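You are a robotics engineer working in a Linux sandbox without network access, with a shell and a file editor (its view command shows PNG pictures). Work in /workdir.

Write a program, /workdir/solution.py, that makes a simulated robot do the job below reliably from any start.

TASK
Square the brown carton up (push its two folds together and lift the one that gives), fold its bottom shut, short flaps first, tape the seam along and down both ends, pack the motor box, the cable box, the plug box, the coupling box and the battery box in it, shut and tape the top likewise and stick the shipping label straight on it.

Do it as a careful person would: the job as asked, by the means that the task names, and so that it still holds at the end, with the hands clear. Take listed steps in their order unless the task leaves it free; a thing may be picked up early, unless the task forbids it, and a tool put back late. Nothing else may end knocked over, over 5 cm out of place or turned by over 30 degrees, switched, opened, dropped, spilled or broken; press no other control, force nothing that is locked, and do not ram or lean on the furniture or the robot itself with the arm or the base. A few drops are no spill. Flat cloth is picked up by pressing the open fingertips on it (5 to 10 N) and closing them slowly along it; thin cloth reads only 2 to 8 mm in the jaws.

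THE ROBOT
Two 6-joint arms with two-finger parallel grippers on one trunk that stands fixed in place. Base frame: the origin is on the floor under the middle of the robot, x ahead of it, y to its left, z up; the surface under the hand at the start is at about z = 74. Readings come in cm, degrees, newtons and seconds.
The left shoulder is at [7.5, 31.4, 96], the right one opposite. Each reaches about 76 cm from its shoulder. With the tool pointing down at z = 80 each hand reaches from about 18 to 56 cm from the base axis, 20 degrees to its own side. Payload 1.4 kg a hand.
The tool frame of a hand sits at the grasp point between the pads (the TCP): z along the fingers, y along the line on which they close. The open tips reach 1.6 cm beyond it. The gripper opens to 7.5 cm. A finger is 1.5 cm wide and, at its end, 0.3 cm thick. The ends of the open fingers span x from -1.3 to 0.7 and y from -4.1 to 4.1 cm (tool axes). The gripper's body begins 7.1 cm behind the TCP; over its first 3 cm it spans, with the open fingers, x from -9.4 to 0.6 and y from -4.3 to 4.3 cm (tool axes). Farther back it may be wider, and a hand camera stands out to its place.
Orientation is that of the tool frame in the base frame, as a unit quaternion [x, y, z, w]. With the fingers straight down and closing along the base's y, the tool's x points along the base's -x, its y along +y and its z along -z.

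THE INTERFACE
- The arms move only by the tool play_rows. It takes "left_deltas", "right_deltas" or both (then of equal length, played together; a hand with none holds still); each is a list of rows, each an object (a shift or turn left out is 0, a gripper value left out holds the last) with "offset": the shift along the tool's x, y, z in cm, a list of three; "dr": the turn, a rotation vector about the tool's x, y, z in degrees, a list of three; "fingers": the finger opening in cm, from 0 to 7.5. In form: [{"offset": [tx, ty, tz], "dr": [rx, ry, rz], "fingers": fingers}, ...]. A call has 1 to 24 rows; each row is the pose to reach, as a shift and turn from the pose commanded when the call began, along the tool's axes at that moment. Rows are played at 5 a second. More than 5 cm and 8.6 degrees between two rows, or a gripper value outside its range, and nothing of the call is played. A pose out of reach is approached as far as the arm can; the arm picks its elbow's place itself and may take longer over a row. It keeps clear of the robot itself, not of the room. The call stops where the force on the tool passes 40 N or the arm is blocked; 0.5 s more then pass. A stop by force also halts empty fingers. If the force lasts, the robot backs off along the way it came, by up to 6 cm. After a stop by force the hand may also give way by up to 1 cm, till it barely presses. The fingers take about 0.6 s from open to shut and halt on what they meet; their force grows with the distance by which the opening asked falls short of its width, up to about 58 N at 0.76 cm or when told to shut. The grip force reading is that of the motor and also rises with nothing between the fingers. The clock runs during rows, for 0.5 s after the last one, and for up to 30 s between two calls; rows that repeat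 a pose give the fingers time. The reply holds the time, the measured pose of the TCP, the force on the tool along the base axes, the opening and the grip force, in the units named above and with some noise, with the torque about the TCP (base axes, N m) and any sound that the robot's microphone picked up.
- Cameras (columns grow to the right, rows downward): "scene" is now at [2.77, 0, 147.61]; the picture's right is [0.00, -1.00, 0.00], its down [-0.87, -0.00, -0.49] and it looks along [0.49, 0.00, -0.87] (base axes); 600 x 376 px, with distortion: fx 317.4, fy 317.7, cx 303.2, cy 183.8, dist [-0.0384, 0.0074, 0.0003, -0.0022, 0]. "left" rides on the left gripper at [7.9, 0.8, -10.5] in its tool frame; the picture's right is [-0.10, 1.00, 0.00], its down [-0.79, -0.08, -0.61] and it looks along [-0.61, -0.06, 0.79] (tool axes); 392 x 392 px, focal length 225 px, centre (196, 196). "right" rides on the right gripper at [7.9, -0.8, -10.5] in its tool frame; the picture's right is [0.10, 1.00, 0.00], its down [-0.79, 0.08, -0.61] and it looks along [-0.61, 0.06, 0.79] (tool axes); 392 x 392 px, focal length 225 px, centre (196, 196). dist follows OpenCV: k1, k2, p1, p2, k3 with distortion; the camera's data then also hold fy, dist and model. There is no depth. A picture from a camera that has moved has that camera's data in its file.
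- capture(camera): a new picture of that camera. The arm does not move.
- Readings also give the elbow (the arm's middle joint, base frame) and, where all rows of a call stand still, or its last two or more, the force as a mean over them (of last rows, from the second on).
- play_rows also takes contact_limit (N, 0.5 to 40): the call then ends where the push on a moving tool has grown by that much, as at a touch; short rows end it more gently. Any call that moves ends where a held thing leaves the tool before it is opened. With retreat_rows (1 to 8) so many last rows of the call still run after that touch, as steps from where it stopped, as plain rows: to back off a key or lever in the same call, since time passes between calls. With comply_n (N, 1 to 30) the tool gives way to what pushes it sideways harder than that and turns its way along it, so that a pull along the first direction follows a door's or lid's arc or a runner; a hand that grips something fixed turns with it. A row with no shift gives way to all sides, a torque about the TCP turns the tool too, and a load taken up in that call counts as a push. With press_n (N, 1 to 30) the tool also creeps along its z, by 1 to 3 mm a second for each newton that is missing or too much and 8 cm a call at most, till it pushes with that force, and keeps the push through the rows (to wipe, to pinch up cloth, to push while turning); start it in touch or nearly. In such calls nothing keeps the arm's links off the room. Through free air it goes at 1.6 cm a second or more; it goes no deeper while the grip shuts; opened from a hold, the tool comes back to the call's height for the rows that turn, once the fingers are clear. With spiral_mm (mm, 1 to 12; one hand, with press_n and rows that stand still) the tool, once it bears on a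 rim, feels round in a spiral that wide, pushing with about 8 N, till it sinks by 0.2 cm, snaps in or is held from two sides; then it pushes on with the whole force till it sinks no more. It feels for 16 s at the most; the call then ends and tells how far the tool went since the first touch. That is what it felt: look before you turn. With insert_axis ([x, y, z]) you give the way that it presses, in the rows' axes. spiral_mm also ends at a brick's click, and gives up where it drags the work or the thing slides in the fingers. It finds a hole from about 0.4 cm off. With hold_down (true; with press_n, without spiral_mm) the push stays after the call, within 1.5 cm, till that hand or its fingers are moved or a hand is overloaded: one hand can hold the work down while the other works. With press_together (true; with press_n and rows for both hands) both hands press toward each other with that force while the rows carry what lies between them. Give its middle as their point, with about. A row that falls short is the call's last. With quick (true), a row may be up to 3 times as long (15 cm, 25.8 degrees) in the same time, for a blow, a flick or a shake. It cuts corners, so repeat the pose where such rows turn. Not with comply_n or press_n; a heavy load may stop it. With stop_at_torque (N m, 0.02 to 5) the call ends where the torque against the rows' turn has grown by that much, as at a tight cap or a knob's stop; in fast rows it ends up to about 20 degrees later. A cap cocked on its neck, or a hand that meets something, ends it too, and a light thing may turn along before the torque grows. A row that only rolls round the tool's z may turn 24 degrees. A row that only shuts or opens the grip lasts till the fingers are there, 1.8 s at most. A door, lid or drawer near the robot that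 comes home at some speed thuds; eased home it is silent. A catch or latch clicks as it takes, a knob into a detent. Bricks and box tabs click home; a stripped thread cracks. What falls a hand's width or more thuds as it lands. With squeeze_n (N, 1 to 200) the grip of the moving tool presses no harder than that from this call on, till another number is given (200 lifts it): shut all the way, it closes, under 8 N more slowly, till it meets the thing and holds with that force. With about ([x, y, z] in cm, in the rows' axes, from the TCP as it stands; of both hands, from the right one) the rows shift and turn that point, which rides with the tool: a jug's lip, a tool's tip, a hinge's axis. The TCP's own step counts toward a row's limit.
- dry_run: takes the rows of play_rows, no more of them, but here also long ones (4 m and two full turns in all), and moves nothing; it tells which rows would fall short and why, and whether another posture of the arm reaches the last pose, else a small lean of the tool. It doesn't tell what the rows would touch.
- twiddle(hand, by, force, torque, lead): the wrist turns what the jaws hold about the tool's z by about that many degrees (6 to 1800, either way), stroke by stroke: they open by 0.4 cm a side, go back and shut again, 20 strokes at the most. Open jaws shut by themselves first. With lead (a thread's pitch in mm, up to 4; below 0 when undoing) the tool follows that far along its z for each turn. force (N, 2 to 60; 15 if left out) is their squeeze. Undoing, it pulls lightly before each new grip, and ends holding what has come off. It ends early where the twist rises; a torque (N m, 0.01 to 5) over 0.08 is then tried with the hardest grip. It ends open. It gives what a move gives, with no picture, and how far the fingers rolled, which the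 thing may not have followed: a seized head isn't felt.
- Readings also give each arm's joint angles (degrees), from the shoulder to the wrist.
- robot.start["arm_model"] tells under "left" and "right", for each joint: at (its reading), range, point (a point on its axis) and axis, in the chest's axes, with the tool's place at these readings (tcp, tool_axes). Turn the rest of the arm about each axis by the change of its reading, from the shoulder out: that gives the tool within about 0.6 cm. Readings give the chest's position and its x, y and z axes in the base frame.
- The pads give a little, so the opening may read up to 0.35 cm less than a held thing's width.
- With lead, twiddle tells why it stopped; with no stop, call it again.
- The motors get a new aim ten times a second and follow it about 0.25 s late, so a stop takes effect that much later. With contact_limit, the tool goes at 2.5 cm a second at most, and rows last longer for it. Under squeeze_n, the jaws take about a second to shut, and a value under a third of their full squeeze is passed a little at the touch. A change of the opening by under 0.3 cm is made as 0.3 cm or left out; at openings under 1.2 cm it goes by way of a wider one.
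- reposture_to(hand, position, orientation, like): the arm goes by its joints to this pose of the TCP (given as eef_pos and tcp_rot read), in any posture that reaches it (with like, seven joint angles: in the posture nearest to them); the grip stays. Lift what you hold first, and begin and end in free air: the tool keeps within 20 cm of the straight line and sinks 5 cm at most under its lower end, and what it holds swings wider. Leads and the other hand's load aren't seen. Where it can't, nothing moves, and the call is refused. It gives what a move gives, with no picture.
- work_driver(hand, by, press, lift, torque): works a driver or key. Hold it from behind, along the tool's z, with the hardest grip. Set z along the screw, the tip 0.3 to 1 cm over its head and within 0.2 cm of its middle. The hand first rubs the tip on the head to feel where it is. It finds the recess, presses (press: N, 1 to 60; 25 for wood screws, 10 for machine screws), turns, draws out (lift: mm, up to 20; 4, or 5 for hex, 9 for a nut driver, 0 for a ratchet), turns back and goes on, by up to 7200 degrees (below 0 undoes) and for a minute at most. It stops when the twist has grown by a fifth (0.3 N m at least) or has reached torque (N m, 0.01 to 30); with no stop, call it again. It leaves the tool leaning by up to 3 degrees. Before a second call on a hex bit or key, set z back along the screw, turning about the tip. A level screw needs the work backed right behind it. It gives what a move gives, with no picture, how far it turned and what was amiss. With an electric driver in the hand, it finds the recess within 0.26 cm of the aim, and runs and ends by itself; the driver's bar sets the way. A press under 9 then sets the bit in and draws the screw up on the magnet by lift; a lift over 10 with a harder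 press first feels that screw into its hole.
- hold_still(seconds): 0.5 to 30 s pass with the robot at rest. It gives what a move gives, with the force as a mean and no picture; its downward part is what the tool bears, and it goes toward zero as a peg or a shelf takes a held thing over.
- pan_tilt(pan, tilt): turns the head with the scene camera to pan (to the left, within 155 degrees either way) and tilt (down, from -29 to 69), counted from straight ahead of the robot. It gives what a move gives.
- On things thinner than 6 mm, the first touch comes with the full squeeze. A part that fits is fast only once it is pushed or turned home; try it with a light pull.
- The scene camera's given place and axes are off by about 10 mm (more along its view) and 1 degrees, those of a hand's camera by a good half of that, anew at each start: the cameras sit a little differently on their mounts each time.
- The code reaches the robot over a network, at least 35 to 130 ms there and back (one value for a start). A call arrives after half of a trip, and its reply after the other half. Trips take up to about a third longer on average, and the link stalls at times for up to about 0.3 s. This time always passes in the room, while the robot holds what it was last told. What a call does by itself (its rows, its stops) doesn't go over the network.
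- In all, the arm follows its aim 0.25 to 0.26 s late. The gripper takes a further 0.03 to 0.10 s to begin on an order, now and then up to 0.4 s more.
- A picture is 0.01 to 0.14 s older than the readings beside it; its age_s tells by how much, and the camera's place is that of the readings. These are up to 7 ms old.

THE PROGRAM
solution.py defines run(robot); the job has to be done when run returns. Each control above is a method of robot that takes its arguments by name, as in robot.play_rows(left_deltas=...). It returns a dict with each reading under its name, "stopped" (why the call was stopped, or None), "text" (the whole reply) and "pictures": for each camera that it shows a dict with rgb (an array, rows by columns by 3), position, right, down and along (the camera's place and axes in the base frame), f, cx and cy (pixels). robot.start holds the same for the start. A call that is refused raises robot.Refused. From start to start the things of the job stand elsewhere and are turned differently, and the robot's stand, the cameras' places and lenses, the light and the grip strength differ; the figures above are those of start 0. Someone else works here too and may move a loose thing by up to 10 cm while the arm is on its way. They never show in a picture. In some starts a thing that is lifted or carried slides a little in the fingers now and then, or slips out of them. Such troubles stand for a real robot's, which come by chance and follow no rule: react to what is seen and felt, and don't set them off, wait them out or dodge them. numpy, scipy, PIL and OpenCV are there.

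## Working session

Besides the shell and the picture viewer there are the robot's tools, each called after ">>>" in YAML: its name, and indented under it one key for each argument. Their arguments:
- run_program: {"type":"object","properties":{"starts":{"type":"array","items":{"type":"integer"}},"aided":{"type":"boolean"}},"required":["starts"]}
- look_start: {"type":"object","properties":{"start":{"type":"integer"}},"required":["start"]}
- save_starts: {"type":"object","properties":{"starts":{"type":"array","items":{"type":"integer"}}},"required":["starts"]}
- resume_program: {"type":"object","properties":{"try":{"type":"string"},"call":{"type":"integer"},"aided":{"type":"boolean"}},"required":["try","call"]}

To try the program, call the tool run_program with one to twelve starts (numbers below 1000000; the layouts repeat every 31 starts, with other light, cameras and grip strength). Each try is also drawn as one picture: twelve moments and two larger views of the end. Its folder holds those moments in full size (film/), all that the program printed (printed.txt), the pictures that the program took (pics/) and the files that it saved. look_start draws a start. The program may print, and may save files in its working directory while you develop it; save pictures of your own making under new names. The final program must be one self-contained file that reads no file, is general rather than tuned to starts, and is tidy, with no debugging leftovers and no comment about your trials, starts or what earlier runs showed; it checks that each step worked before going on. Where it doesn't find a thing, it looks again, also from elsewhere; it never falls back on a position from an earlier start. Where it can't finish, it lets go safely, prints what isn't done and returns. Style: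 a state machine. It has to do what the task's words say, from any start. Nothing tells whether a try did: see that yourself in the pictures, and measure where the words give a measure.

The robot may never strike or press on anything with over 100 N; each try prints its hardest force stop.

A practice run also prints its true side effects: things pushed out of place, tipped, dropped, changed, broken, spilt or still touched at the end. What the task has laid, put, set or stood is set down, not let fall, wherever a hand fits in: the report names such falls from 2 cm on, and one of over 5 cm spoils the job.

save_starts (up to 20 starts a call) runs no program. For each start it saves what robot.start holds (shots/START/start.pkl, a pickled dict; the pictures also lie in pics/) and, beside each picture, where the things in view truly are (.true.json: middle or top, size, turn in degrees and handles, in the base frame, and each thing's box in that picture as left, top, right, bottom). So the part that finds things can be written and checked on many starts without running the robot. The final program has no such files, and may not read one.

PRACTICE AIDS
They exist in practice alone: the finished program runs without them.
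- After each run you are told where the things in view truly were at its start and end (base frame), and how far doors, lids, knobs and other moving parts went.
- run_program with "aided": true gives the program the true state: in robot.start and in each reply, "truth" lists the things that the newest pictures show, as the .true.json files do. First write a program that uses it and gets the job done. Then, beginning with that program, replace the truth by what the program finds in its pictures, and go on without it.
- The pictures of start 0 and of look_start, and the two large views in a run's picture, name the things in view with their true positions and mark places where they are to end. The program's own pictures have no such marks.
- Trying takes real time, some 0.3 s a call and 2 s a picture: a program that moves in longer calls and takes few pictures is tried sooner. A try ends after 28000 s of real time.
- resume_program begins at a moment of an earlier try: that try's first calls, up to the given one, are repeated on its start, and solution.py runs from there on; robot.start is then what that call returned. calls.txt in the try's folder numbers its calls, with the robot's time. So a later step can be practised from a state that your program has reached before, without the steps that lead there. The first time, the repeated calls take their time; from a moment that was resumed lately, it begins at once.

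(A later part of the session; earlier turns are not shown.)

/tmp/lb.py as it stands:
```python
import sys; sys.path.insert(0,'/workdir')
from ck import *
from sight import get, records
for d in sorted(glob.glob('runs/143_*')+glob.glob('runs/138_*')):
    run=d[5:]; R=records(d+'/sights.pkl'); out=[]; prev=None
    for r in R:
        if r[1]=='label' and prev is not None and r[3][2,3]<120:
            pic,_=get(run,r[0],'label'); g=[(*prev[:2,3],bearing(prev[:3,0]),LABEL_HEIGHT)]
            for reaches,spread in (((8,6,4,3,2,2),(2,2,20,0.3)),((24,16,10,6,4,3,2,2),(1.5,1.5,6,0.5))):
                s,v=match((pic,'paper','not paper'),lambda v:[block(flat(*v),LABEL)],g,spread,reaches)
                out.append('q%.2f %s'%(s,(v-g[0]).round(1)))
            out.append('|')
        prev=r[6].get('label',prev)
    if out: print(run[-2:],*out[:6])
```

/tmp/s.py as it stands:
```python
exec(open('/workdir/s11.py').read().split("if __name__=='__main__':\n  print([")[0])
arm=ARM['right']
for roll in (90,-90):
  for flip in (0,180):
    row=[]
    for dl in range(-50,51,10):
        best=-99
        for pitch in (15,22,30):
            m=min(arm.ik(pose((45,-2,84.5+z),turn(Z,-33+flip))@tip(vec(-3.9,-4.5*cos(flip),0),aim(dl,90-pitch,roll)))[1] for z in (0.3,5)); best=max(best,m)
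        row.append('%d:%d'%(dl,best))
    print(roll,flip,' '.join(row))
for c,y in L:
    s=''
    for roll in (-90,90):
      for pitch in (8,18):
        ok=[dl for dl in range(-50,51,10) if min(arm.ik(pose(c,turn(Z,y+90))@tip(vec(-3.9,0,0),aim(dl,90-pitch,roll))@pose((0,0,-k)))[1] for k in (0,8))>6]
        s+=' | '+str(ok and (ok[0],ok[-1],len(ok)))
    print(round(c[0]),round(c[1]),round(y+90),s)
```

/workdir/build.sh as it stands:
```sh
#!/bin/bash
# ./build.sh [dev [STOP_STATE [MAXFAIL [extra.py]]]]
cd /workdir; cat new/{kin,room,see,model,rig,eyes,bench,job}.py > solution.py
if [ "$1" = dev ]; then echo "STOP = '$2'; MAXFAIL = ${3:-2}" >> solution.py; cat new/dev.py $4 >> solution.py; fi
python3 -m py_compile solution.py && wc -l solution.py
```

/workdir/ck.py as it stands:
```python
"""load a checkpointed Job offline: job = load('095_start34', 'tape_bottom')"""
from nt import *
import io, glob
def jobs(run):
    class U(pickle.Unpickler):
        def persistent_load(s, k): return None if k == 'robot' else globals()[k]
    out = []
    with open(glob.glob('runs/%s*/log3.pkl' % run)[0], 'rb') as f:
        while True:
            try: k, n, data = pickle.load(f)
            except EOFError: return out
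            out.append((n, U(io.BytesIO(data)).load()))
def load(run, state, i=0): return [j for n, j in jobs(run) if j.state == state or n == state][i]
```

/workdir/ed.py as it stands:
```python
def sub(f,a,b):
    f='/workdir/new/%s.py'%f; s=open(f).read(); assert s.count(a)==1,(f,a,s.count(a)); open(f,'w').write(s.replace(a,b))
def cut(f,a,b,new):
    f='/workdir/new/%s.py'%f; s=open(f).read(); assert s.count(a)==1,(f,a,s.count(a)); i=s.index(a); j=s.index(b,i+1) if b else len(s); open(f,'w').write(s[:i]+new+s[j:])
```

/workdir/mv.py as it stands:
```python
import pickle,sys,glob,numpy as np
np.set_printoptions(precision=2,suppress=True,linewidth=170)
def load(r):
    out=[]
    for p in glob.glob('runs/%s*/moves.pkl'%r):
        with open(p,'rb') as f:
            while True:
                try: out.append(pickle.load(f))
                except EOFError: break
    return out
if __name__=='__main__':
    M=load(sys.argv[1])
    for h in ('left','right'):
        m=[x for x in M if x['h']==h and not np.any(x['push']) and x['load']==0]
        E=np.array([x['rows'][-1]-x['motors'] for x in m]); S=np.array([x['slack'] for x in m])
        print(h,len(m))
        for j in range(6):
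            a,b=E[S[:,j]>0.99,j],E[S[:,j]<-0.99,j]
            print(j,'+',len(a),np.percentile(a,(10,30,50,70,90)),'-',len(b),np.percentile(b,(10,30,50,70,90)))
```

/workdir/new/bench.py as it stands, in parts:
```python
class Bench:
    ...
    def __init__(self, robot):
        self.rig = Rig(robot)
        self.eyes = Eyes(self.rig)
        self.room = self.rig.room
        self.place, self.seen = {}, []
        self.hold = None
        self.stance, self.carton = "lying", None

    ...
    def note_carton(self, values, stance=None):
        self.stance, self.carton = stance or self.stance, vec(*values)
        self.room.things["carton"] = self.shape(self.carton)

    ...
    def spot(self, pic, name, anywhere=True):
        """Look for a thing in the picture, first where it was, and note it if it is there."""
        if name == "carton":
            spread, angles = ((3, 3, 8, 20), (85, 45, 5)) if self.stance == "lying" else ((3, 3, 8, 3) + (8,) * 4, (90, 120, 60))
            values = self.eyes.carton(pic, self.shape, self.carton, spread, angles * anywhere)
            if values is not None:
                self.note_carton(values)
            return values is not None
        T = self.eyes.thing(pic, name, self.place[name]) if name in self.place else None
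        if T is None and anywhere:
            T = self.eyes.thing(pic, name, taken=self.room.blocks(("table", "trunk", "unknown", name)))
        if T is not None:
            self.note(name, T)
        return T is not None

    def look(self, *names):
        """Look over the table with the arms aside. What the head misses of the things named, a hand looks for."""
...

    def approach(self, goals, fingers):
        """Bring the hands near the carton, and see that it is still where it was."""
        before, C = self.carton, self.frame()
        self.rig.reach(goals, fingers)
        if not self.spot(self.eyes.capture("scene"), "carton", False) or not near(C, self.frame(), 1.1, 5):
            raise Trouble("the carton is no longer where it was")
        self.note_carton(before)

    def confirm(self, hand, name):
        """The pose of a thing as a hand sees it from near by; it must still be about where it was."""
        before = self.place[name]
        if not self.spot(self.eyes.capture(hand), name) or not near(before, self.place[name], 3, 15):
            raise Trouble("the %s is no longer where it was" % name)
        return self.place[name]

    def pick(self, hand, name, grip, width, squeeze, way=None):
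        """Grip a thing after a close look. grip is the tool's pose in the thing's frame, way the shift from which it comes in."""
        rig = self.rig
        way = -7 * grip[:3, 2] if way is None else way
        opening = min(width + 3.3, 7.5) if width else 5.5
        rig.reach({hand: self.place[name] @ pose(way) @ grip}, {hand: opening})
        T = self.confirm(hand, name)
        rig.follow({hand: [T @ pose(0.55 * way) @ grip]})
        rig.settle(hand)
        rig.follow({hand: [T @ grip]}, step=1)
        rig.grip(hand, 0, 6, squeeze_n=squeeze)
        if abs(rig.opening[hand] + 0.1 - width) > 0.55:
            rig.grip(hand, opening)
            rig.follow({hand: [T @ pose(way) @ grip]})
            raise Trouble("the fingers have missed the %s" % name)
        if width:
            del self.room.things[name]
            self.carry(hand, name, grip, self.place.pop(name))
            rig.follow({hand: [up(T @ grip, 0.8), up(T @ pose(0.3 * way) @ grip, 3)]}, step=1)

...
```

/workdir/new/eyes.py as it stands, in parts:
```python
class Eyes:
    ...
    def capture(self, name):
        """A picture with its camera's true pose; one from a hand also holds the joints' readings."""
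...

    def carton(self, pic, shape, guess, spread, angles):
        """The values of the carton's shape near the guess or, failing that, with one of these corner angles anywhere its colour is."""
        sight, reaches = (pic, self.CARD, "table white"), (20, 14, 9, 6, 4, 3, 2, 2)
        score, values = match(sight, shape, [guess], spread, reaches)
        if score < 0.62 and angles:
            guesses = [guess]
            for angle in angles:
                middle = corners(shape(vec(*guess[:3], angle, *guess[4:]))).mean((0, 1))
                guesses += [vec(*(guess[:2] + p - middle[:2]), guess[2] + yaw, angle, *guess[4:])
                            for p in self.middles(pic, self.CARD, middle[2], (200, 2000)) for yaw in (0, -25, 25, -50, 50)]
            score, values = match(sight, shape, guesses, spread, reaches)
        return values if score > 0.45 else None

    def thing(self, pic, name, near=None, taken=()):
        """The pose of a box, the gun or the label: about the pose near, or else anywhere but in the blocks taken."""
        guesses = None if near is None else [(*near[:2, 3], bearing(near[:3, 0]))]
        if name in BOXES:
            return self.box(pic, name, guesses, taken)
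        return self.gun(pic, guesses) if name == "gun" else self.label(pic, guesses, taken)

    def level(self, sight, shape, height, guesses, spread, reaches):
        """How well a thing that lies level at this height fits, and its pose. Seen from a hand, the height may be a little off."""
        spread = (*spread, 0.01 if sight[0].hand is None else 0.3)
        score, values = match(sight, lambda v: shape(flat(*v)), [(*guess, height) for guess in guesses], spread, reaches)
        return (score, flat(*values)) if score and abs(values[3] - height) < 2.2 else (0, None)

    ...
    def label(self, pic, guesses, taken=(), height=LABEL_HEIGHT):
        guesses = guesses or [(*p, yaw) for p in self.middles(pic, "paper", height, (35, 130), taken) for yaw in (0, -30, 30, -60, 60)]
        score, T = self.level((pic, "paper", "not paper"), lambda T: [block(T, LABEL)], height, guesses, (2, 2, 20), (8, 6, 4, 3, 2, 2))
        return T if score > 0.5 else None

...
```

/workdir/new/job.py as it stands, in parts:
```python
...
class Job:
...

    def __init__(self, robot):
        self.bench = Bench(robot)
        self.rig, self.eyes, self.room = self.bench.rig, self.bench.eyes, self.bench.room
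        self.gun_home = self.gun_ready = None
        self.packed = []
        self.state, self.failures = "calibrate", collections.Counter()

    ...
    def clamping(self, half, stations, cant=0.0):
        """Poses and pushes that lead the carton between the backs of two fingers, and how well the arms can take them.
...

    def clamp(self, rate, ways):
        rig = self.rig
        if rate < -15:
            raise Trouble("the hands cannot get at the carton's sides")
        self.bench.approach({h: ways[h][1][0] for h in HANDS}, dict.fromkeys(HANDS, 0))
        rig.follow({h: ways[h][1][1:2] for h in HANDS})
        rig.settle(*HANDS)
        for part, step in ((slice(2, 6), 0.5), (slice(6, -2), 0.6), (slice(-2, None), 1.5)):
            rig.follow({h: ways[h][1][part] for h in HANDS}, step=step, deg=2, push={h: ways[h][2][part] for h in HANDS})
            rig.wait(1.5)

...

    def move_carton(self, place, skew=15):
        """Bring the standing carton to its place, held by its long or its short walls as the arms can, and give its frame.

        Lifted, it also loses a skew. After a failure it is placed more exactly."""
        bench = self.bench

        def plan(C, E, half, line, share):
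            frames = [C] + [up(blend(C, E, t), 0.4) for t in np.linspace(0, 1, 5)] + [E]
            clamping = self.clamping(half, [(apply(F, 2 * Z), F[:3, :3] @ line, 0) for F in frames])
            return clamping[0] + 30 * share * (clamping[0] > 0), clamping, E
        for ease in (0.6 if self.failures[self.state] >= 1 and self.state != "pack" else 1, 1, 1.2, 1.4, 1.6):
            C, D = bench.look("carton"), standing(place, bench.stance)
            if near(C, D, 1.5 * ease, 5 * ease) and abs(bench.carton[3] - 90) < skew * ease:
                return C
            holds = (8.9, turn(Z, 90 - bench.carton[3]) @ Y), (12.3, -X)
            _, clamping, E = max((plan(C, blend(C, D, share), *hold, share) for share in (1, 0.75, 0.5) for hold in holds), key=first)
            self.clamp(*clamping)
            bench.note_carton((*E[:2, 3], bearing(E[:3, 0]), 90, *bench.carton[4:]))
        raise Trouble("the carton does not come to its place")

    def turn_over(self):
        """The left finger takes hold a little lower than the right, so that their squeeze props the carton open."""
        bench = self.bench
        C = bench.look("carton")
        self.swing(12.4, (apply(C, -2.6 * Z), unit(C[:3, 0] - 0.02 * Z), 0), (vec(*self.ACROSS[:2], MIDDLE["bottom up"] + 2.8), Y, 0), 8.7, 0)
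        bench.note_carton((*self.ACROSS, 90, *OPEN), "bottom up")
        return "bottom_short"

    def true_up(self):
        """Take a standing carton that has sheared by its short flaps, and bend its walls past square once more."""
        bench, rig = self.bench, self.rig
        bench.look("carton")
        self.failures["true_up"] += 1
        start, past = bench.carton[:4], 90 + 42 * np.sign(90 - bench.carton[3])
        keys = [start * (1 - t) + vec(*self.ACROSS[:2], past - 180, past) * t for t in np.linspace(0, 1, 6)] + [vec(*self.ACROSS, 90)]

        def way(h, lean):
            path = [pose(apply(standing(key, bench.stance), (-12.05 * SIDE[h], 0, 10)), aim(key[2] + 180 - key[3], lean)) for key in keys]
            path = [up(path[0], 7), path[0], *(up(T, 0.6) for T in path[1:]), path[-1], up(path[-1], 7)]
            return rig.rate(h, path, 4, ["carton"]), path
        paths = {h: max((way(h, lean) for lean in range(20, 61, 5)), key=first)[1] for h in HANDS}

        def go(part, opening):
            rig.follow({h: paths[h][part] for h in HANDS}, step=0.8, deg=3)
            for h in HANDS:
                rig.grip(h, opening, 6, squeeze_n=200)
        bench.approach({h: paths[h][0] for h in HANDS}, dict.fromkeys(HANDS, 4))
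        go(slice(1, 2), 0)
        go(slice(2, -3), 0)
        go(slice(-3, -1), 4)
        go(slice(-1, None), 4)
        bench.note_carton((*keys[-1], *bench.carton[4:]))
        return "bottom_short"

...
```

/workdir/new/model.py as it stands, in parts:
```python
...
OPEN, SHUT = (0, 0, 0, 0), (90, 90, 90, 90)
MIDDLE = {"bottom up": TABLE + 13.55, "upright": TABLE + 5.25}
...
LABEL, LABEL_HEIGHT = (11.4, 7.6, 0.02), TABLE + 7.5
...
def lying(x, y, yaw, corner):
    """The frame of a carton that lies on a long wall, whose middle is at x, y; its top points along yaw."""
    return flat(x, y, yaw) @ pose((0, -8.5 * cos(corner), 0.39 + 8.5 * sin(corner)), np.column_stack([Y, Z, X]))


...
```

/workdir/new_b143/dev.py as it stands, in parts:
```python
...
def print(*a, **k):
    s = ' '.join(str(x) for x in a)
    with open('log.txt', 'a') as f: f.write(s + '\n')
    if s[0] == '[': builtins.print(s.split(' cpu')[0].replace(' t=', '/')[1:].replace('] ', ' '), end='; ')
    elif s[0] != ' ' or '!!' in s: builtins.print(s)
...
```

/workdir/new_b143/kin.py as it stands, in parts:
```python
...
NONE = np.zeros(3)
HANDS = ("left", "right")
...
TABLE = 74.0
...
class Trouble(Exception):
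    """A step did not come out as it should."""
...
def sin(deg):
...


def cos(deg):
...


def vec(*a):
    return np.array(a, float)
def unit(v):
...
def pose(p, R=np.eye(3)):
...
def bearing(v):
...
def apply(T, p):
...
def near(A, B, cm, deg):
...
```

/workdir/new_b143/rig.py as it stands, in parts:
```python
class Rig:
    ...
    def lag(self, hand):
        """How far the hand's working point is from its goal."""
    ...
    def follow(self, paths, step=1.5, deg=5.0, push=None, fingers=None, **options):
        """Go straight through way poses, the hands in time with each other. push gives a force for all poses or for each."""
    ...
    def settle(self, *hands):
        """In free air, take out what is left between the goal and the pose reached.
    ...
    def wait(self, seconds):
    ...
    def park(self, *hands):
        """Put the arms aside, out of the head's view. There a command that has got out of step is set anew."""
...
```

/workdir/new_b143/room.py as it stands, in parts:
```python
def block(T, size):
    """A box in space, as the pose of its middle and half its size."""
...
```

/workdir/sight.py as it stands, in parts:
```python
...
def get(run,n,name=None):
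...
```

View /workdir/view/a.png

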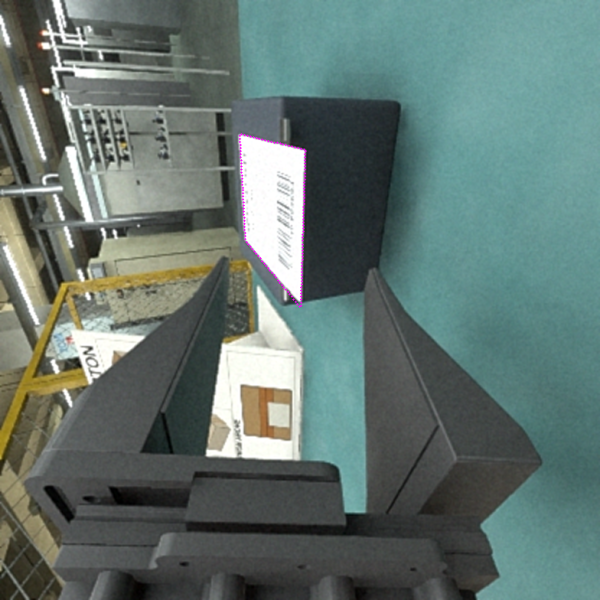

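```bash
cd /workdir && cat > e_.py <<'EOF'
from ed import *
sub('eyes','''        score, T = self.level((pic, "paper", "not paper"), lambda T: [block(T, LABEL)], height, guesses, (2, 2, 20), (8, 6, 4, 3, 2, 2))
''','''        reaches = (8, 6, 4, 3, 2, 2) if pic.hand is None else (24, 16, 10, 6, 4, 3, 2, 2)
        score, T = self.level((pic, "paper", "not paper"), lambda T: [block(T, LABEL)], height, guesses, (2, 2, 20), reaches)
''')
cut('bench','''    def confirm(self''','''    def pick(self''','''    def confirm(self, hand, name):
        """The pose of a thing as a hand sees it from near by; it must still be about where it was.

        Where the hand could not make it out before and the head has seen it there since, the head's word will do."""
        before, doubted = self.place[name], self.doubted.pop(name, None)
        found = self.spot(self.eyes.capture(hand), name)
        if not found and (doubted is None or name not in self.seen or not near(before, doubted, 1, 8)):
            self.doubted[name] = before
            raise Trouble("the hand does not see the %s" % name)
        if not near(before, self.place[name], 3, 15):
            raise Trouble("the %s is no longer where it was" % name)
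        return self.place[name]

''')
sub('bench','self.place, self.seen = {}, []','self.place, self.seen, self.doubted = {}, [], {}')
sub('dev','''    globals().get('patch\'''','''    job.bench.__dict__.setdefault('doubted', {})
    globals().get('patch\'''')
EOF
python3 e_.py; sed -i 's/(1.5,1.5,6,0.5)/(2,2,20,0.3)/' /tmp/lb.py; python3 /tmp/lb.py | cut -d'|' -f1 | awk '{print $1,$0}' | sed 's/.*\] q/q/' | tr '\n' ' '; cat > /tmp/sw.py <<'EOF'
import sys; sys.path.insert(0,'/workdir')
from ck import *
import mv
for d in sorted(glob.glob('runs/143_*')+glob.glob('runs/138_*')+glob.glob('runs/136_*')):
    run=d[5:]; M=mv.load(run); J=jobs(run); out=[]
    for (n,j),(n2,_) in zip(J,J[1:]):
        if j.state in('turn_over','turn_upright'):
            m=[x for x in M if n<x['n']<=n2 and np.linalg.norm(x['push'][:2])>5]
            out.append(str(np.mean([x['lag'] for x in m[-2:]],0).round(1)))
    print(run[-2:],*out,end=' | ')
EOF
echo; python3 /tmp/sw.py
```

```text
q0.91 [ 1.2 -0.3  1.5 -1.1]  q0.95 [ 0.6 -0.8 -0.2 -0.6]  q0.92 [ 0.3 -0.7 -0.4 -0.4]  q0.91 [ 0.2 -0.4  1.2 -0.8]  q0.94 [ 0.6 -0.5  0.  -0.4]  q0.90 [ 0.  -0.2 -0.3 -0.5]  q0.97 [-0.1 -0.2  0.2 -0.5]  q0.91 [-0.9 -0.9  0.5 -0. ]  q0.89 [-0.2  0.1  0.5 -0.3]  q0.88 [-0.2 -0.7 -0.1 -0.1]  q0.94 [ 0.3 -0.6 -0.3 -0.7]  q0.94 [ 0.1 -0.6 -0.1 -0.2]  q0.93 [ 0.2 -0.6 -0.  -0.2]  q0.90 [ 0.5 -0.3  0.2 -0.3]  q0.91 [ 0.6 -0.8 -1.4 -0.8]  
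35 [ 0.2 -0.   0.8] [0.2 0.3 0.1] | 36 [ 0.1 -0.1  0.5] [ 0.2  0.1 -0. ] | 37 [0.2 0.  0.5] [0.3 0.1 0.2] | 38 [-0.1 -0.   0.3] [0.3 0.1 0.2] | 39 [ 0.2 -0.1  0.6] [0.3 0.2 0.1] | 40 [ 0.1 -0.   0.5] [0.3 0.  0.1] | 43 [ 0.2 -0.1  0.7] [0.3 0.  0.1] | 78 | 62 [0.3 0.1 0.6] [0.1 0.2 0.2] | 63 [0.2 0.1 0.5] [0.3 0.4 0.2] | 64 [ 0.1 -0.1  0.6] [0.  0.3 0.1] | 65 [ 0.3 -0.   0.8] [0.2 0.2 0.1] | 66 | 67 [0.2 0.1 0.6] | 68 [0.2 0.  0.7] [ 0.3  0.3 -0. ] | 69 [0.1 0.  0.5] [0.3 0.2 0.2] | 70 [ 0.2 -0.1  0.6] [ 0.   0.2 -0. ] | 78 [ 0.3 -0.   0.6] | 66 | 71 [ 0.2 -0.2  0.5] [0.4 0.1 0. ] | 72 [ 0.  -0.   0.3] [0.2 0.3 0.1] | 73 [ 0.1 -0.2  0.5] [0.3 0.2 0.1] | 74 [ 0.2 -0.   0.6] [0.2 0.1 0. ] | 75 [0.2 0.1 0.4] [0.3 0.2 0.2] | 76 [ 0.2 -0.1  0.6] [0.4 0.2 0.2] | 77 [ 0.3 -0.1  0.7] [0.4 0.1 0.1] | 79 [ 0.1 -0.1  0.7] [0.2 0.2 0.3] | 80 [0.1 0.1 0.5] [0.3 0.3 0.1] | 81 [ 1.4 -0.   1.8] | 
```

```bash
cd /workdir && cat > e_.py <<'EOF'
from ed import *
cut('job','''    def clamp(self, rate, ways):''','''    def move_carton(self''','''    def clamp(self, rate, ways, detour=()):
        """Lead the carton along a way. Where it has not come down at the end, the hands go on through the detour's shifts from there."""
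        rig = self.rig
        if rate < -15:
            raise Trouble("the hands cannot get at the carton's sides")

        def go(part, step, shifts=(NONE,)):
            poses = {h: [pose(shift) @ T for shift in shifts for T in ways[h][1][part]] for h in HANDS}
            rig.follow(poses, step=step, deg=2, push={h: ways[h][2][part] for h in HANDS})
            rig.wait(1.5)
        self.bench.approach({h: ways[h][1][0] for h in HANDS}, dict.fromkeys(HANDS, 0))
        rig.follow({h: ways[h][1][1:2] for h in HANDS})
        rig.settle(*HANDS)
        go(slice(2, 6), 0.5)
        go(slice(6, -2), 0.6)
        if detour and np.mean([np.linalg.norm(rig.lag(h)) for h in HANDS]) > 1.5:
            go(slice(-3, -2), 0.6, detour)
        go(slice(-2, None), 1.5)

    def swing(self, half, start, stop, foot, ahead, sense=1):
        """Lift the carton off its middle, so that its weight swings it over, and tip it down over the edge that hangs lowest.

        start and stop are stations. That edge ends foot behind the point held; it is first put down farther ahead than that.
        A carton that has swung too far is lifted again and tipped down the other way."""
        way, height = sense * np.cross(stop[1], Z), stop[0][2] - TABLE
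        arc = [(ahead - foot + foot * cos(t) - height * sin(t), foot * sin(t) + height * (cos(t) - 1) + 0.1)
               for t in np.linspace(bearing((height, foot)) - 3, 0, 6)]
        arc = [(0, 21.5 - height), (arc[0][0], 21.5 - height), *arc, (0, 0)]
        stations = [(p, *start[1:]) for p in np.linspace(start[0], stop[0] + Z * arc[0][1], 3)]
        stations += [(stop[0] + way * x + Z * z, *stop[1:]) for x, z in arc[1:]]
        self.clamp(*self.clamping(half, stations, 0.2), [Z * z - way * x for x, z in arc])

''')
cut('job','''        C = bench.look("carton")
        self.swing(12.4''','''    def true_up(self''','''        C = bench.look("carton")
        if bench.stance == "lying":
            sense, stop = np.sign(C[0, 2]), vec(*self.ACROSS[:2], MIDDLE["bottom up"] + 2.8)
            self.swing(12.4, (apply(C, -2.6 * Z), sense * unit(C[:3, 0] - 0.02 * Z), 0), (stop, Y, 0), 8.7, 0, sense)
            bench.note_carton((*self.ACROSS, 90, *OPEN), "bottom up")
        if bench.toppled(self.ACROSS):
            raise Trouble("it has fallen over")
        return "bottom_short"

''')
cut('eyes','''    def carton(self, pic''','''        sight, reaches = (pic, self.CARD''','''    def carton(self, pic, shape, guess, spread, angles):
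        """How well the carton's shape fits, and its values: near the guess or else, with one of these corner angles, wherever its colour is."""
''')
sub('eyes','''        return values if score > 0.45 else None
''','''        return score, values
''')
cut('bench','''        if name == "carton":
            spread, angles''','''        T = self.eyes.thing(pic, name, self.place''','''        if name == "carton":
            spread, angles = self.SEARCH[self.stance == "lying"]
            score, values = self.eyes.carton(pic, self.shape, self.carton, spread, angles * anywhere)
            if score > 0.45:
                self.note_carton(values)
            return score > 0.45
''')
sub('bench','''
    def __init__(self, robot):''','''
    # How freely the carton's values are fitted, and the corner angles with which it is looked for: standing, and lying.
    SEARCH = ((3, 3, 8, 3, 8, 8, 8, 8), (90, 120, 60)), ((3, 3, 8, 20), (85, 45, 5))

    def __init__(self, robot):''')
sub('bench','''    def approach(self''','''    def toppled(self, place):
        """Whether the carton that was stood on its top at this place lies on a wall instead. Fallen away from the robot, its top faces the robot."""
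        self.rig.park()
        pic = self.eyes.capture("scene")
        upright = self.eyes.carton(pic, self.shape, self.carton, *self.SEARCH[0])[0]
        score, values = self.eyes.carton(pic, lying_blocks, vec(place[0] + 10, place[1], 0, 87), *self.SEARCH[1])
        if score > upright + 0.05:
            self.note_carton(values + (0, 0, 180 * (values[0] > place[0] + 6), 0), "lying")
        return self.stance == "lying"

    def approach(self''')
EOF
python3 e_.py; cat > /tmp/tp.py <<'EOF'
import sys; sys.path.insert(0,'/workdir')
from ck import *
from sight import get
for d in sorted(glob.glob('runs/143_*')+glob.glob('runs/138_*')):
    run=d[5:]; J=jobs(run)
    for n,j in J:
        if j.state=='bottom_short':
            pic,_=get(run,n+2,'carton'); b=j.bench; t=time.time()
            a=b.eyes.carton(pic,b.shape,b.carton,*b.SEARCH[0]); c=b.eyes.carton(pic,lying_blocks,vec(52,0,0,87),*b.SEARCH[1])
            print(run[-2:],'%.2f %.2f'%(a[0],c[0]),c[1].round() if c[0]>a[0] else '','%.1fs'%(time.time()-t),end=' | '); break
EOF
python3 /tmp/tp.py; ./build.sh dev bottom_long 3
```

```text
62 0.74 0.38  0.5s | 63 0.71 0.43  0.7s | 64 0.74 0.43  0.6s | 65 0.90 0.47  0.5s | 67 0.73 0.37  0.5s | 68 0.77 0.47  0.5s | 69 0.79 0.45  0.5s | 70 0.75 0.43  0.6s | 78 0.82 0.39  0.5s | 71 0.68 0.45  0.5s | 72 0.68 0.38  0.5s | 73 0.84 0.47  0.5s | 74 0.74 0.42  0.5s | 75 0.74 0.42  0.5s | 76 0.79 0.44  0.5s | 77 0.72 0.39  0.5s | 79 0.73 0.46  0.5s | 80 0.80 0.44  0.5s | 81 0.65 0.63  0.1s | 2186 solution.py
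```

>>> resume_program:
  try: "143_start81"
  call: 166

```text
start 81: the program ran to its end; ended at 345 s after 41 calls; force stops 0; side effects: none; picture: runs/145_start81/film.png
truly, at the start (base frame, cm): brown carton middle [44.2, 6.2, 74.2], turned -90.0 degrees; motor box middle [31.7, 36.4, 76.1], turned 72.0 degrees; brown carton inside top [39.7, 6.2, 82.8], turned -90.0 degrees; cable box middle [50.4, 37.9, 75.8], turned 0.0 degrees; plug box middle [66.1, 8.4, 75.6], turned -172.0 degrees; coupling box middle [56.5, 24.6, 76.0], turned -72.0 degrees; battery box middle [64.4, 30.5, 75.3], turned -82.0 degrees; brown carton back bottom flap middle [34.7, -10.7, 75.2], turned to 0.0 degrees (shut 90.0, open 0.0); brown carton front bottom flap middle [34.8, 6.2, 74.2], turned to 0.0 degrees (shut 90.0, open 0.0); brown carton left bottom flap middle [35.2, 9.8, 74.9], turned to 0.0 degrees (shut 90.0, open 0.0); brown carton back wall middle [44.1, -10.8, 75.2], turned to 178.0 degrees (shut 90.0, open 0.0); brown carton left wall middle [44.2, 9.7, 74.9], turned to 2.0 degrees (shut 90.0, open 0.0); brown carton back top flap middle [53.5, -10.9, 75.2], turned to 0.0 degrees (shut 90.0, open 0.0); brown carton front top flap middle [53.6, 6.1, 74.2], turned to 0.0 degrees (shut 90.0, open 0.0); brown carton left top flap middle [53.2, 9.7, 74.9], turned to 0.0 degrees (shut 90.0, open 0.0)
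truly, at the end (base frame, cm): brown carton middle [34.2, 0.0, 87.6], turned -91.0 degrees; motor box middle [31.7, 36.4, 76.1], turned 72.0 degrees; brown carton inside top [42.9, -0.1, 92.1], turned -91.0 degrees; cable box middle [50.4, 37.9, 75.8], turned 0.0 degrees; plug box middle [36.7, 50.8, 75.6], turned -146.0 degrees; coupling box middle [56.5, 24.6, 76.0], turned -72.0 degrees; battery box middle [53.9, 49.9, 75.3], turned -67.0 degrees; shipping label middle [72.1, -34.6, 81.5], turned -55.0 degrees; brown carton left bottom flap middle [42.9, 7.7, 92.1], turned to 93.1 degrees (shut 90.0, open 0.0); brown carton right bottom flap middle [42.8, -8.0, 92.1], turned to 92.5 degrees (shut 90.0, open 0.0); brown carton front bottom flap middle [34.2, 0.0, 97.0], turned to 0.0 degrees (shut 90.0, open 0.0); brown carton left wall middle [43.0, 12.0, 87.6], turned to 89.6 degrees (shut 90.0, open 0.0); brown carton right wall middle [42.7, -12.3, 87.6], turned to 89.6 degrees (shut 90.0, open 0.0); brown carton back bottom flap middle [51.6, -0.3, 97.0], turned to 0.1 degrees (shut 90.0, open 0.0); brown carton back wall middle [51.6, -0.3, 87.6], turned to 90.4 degrees (shut 90.0, open 0.0); brown carton left top flap middle [43.0, 12.0, 78.7], turned to 0.0 degrees (shut 90.0, open 0.0)
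truly, parts that move: brown carton back bottom flap turns from 90 (shut) to 0 (open) degrees: 0 at the start, 0 to 0.1 on the way, 0.1 at the end; brown carton front bottom flap turns from 90 (shut) to 0 (open) degrees: 0 at the start, 0 to 0 on the way, 0 at the end; brown carton left bottom flap turns from 90 (shut) to 0 (open) degrees: 0 at the start, 0 to 157.9 on the way, 93.1 at the end; brown carton back wall turns from 90 (shut) to 0 (open) degrees: 178 at the start, 45 to 178 on the way, 90.4 at the end; brown carton left wall turns from 90 (shut) to 0 (open) degrees: 2 at the start, 2 to 135 on the way, 89.6 at the end; brown carton back top flap turns from 90 (shut) to 0 (open) degrees: 0 at the start, 0 to 0.1 on the way, 0.1 at the end; brown carton front top flap turns from 90 (shut) to 0 (open) degrees: 0 at the start, 0 to 0.2 on the way, 0.1 at the end; brown carton left top flap turns from 90 (shut) to 0 (open) degrees: 0 at the start, 0 to 0 on the way, 0 at the end
167/260 turn_over; 183/297 bottom_short; 207/346 bottom_long;
```

```bash
cd /workdir && cat > /tmp/tp2.py <<'EOF'
import sys; sys.path.insert(0,'/workdir')
from ck import *
from sight import get
j=load('143_start81','bottom_short'); b=j.bench
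for n in (184,197,211,241):
  pic,_=get('143_start81',n,'carton')
  print(n,'%.2f'%b.eyes.carton(pic,b.shape,b.carton,*b.SEARCH[0])[0],[('%.2f'%s,v.round()) for x in (57,52,47,42) for s,v in [b.eyes.carton(pic,lying_blocks,vec(x,0,0,87),*b.SEARCH[1])]])
EOF
python3 /tmp/tp2.py; python3 sight.py 143_start81 184:carton 197:carton
```

```text
184 0.65 [('0.63', array([ 59.,   1., -10.,  94.])), ('0.63', array([ 59.,   1., -10.,  94.])), ('0.63', array([ 59.,   1., -10.,  94.])), ('0.63', array([ 59.,   1., -10.,  94.]))]
197 0.54 [('0.69', array([47.,  4.,  0., 77.])), ('0.69', array([47., -1., -0., 94.])), ('0.68', array([47., -1., -0., 94.])), ('0.67', array([47., -1., -0., 94.]))]
211 0.49 [('0.72', array([49.,  5., -4., 93.])), ('0.72', array([49.,  5., -4., 93.])), ('0.72', array([49.,  5., -4., 93.])), ('0.72', array([49.,  5., -4., 93.]))]
241 0.57 [('0.73', array([49.,  5., -3., 93.])), ('0.73', array([49.,  5., -3., 93.])), ('0.73', array([49.,  5., -3., 93.])), ('0.73', array([49.,  5., -3., 93.]))]
```

View /workdir/view/a.png

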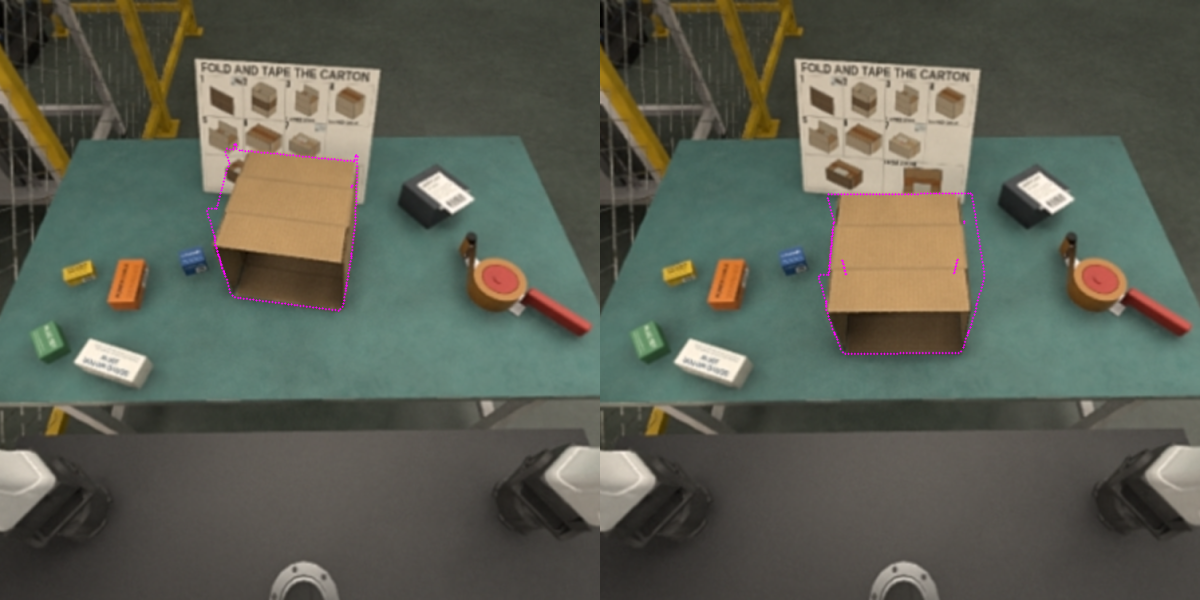

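```bash
cd /workdir && wc -l new/*.py && cat new/bench.py
```

```text
   174 new/bench.py
   139 new/dev.py
   231 new/eyes.py
   776 new/job.py
   203 new/kin.py
    90 new/model.py
   267 new/rig.py
   125 new/room.py
   180 new/see.py
  2185 total


class Bench:
    """Keeps track of the things on the table, picks them up and sets them down."""
    LOOKOUTS = {"left": ((35, 35), (55, 35), (60, 12), (30, 12)), "right": ((38, -38), (62, -35), (50, -12))}

    # How freely the carton's values are fitted, and the corner angles with which it is looked for: standing, and lying.
    SEARCH = ((3, 3, 8, 3, 8, 8, 8, 8), (90, 120, 60)), ((3, 3, 8, 20), (85, 45, 5))

    def __init__(self, robot):
        self.rig = Rig(robot)
        self.eyes = Eyes(self.rig)
        self.room = self.rig.room
        self.place, self.seen, self.doubted = {}, [], {}
        self.hold = None
        self.stance, self.carton = "lying", None

    def blocks(self, name, T):
        return [block(T, self.eyes.size[name])] if name in BOXES else gun_blocks(T) if name == "gun" else feeder_blocks(T)

    def note(self, name, T):
        self.place[name] = T
        self.room.things[name] = self.blocks(name, T)

    def shape(self, values):
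        return lying_blocks(values) if self.stance == "lying" else standing_blocks(values, self.stance)

    def note_carton(self, values, stance=None):
        self.stance, self.carton = stance or self.stance, vec(*values)
        self.room.things["carton"] = self.shape(self.carton)

    def note_flaps(self, **angles):
        self.note_carton([*self.carton[:4]] + [angles.get(flap, now) for flap, now in zip(FLAPS, self.carton[4:])])

    def frame(self):
        return lying(*self.carton) if self.stance == "lying" else standing(self.carton, self.stance)

    def spot(self, pic, name, anywhere=True):
        """Look for a thing in the picture, first where it was, and note it if it is there."""
        if name == "carton":
            spread, angles = self.SEARCH[self.stance == "lying"]
            score, values = self.eyes.carton(pic, self.shape, self.carton, spread, angles * anywhere)
            if score > 0.45:
                self.note_carton(values)
            return score > 0.45
        T = self.eyes.thing(pic, name, self.place[name]) if name in self.place else None
        if T is None and anywhere:
            T = self.eyes.thing(pic, name, taken=self.room.blocks(("table", "trunk", "unknown", name)))
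        if T is not None:
            self.note(name, T)
        return T is not None

    def look(self, *names):
        """Look over the table with the arms aside. What the head misses of the things named, a hand looks for."""
        self.rig.park()
        pic = self.eyes.capture("scene")
        self.seen = [name for name in dict.fromkeys(("carton", *names, *self.place)) if self.spot(pic, name)]
        for name in (name for name in names if name not in self.seen):
            hand = "right" if name in ("gun", "label") else "left"
            last = self.frame() if name == "carton" else self.place.get(name)
            targets = ([] if last is None else [last[:2, 3]]) + list(self.LOOKOUTS[hand])
            views = (pic for p in targets for pic in self.eyes.views(hand, vec(*p, TABLE + 3), 2))
            if not any(self.spot(pic, name) for pic in views):
                raise Trouble("the %s is not to be seen" % name)
        return self.frame()

    def toppled(self, place):
        """Whether the carton that was stood on its top at this place lies on a wall instead. Fallen away from the robot, its top faces the robot."""
        self.rig.park()
        pic = self.eyes.capture("scene")
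        upright = self.eyes.carton(pic, self.shape, self.carton, *self.SEARCH[0])[0]
        score, values = self.eyes.carton(pic, lying_blocks, vec(place[0] + 10, place[1], 0, 87), *self.SEARCH[1])
        if score > upright + 0.05:
            self.note_carton(values + (0, 0, 180 * (values[0] > place[0] + 6), 0), "lying")
        return self.stance == "lying"

    def approach(self, goals, fingers):
        """Bring the hands near the carton, and see that it is still where it was."""
        before, C = self.carton, self.frame()
        self.rig.reach(goals, fingers)
        if not self.spot(self.eyes.capture("scene"), "carton", False) or not near(C, self.frame(), 1.1, 5):
            raise Trouble("the carton is no longer where it was")
        self.note_carton(before)

    def confirm(self, hand, name):
        """The pose of a thing as a hand sees it from near by; it must still be about where it was.

        Where the hand could not make it out before and the head has seen it there since, the head's word will do."""
        before, doubted = self.place[name], self.doubted.pop(name, None)
        found = self.spot(self.eyes.capture(hand), name)
        if not found and (doubted is None or name not in self.seen or not near(before, doubted, 1, 8)):
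            self.doubted[name] = before
            raise Trouble("the hand does not see the %s" % name)
        if not near(before, self.place[name], 3, 15):
            raise Trouble("the %s is no longer where it was" % name)
        return self.place[name]

    def pick(self, hand, name, grip, width, squeeze, way=None):
        """Grip a thing after a close look. grip is the tool's pose in the thing's frame, way the shift from which it comes in."""
        rig = self.rig
        way = -7 * grip[:3, 2] if way is None else way
        opening = min(width + 3.3, 7.5) if width else 5.5
        rig.reach({hand: self.place[name] @ pose(way) @ grip}, {hand: opening})
        T = self.confirm(hand, name)
        rig.follow({hand: [T @ pose(0.55 * way) @ grip]})
        rig.settle(hand)
        rig.follow({hand: [T @ grip]}, step=1)
        rig.grip(hand, 0, 6, squeeze_n=squeeze)
        if abs(rig.opening[hand] + 0.1 - width) > 0.55:
            rig.grip(hand, opening)
            rig.follow({hand: [T @ pose(way) @ grip]})
            raise Trouble("the fingers have missed the %s" % name)
        if width:
            del self.room.things[name]
            self.carry(hand, name, grip, self.place.pop(name))
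            rig.follow({hand: [up(T @ grip, 0.8), up(T @ pose(0.3 * way) @ grip, 3)]}, step=1)

    def carry(self, hand, name, grip, source):
        self.hold = (hand, name, grip, source)
        balls, centre, point = (GUN_BALLS, 2.5 * X, ROLLER) if name == "gun" else (box_balls(self.eyes.size[name]), NONE, NONE)
        B = inv(grip)
        self.rig.carry(hand, placed(B, balls), WEIGHT[name], apply(B, centre), apply(B, point))

    def regauge(self, most):
        """See how the thing sits in the fingers now, and give that grip. It may have moved by most (cm, degrees)."""
        hand, name, grip, source = self.hold
        seen = self.eyes.held(hand, name, grip)
        self.carry(hand, name, seen, source)
        if not near(grip, seen, *most):
            raise Trouble("the %s has slid in the fingers" % name)
        return seen

    def lower(self, T):
        """Set the held thing down at T, from just above, and open the fingers a little."""
        rig = self.rig
        hand, name, grip, _ = self.hold
        rig.follow({hand: [up(T @ grip, 1.2)]}, step=1)
        rig.settle(hand)
        rig.follow({hand: [T @ grip]}, step=0.4)
        rig.carry(hand)
        rig.press({hand: -Z})
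        self.hold = None
        rig.grip(hand, rig.opening[hand] + 0.9)

    def put(self, T):
        """Set the held thing down on the table."""
        rig = self.rig
        hand, name, grip, _ = self.hold
        rig.travel({hand: up(T @ pose(-2 * grip[:3, 2]) @ grip, 3)})
        self.lower(T)
        self.note(name, T)
        rig.grip(hand, rig.opening[hand] + 1.5, 2)
        rig.follow({hand: [back(T @ grip, 6)]})

    def let_go(self):
        """After trouble: take the empty hands away, then set down what is held."""
        rig = self.rig
        empty = [h for h in HANDS if not self.hold or h != self.hold[0]]
        for h in empty:
            rig.carry(h)
            rig.follow({h: [rig.now[h]]})
            rig.grip(h, max(rig.opening[h], 1.5), 2)
            rig.back_off(h)
        if not self.hold:
            return rig.park()
        hand, name, _, source = self.hold
        rig.back_off(hand)
        with contextlib.suppress(Trouble):
            rig.park(*empty)
        if rig.opening[hand] > 1:
            self.put(source)
        self.hold = None
        self.note(name, source)
        self.let_go()
```

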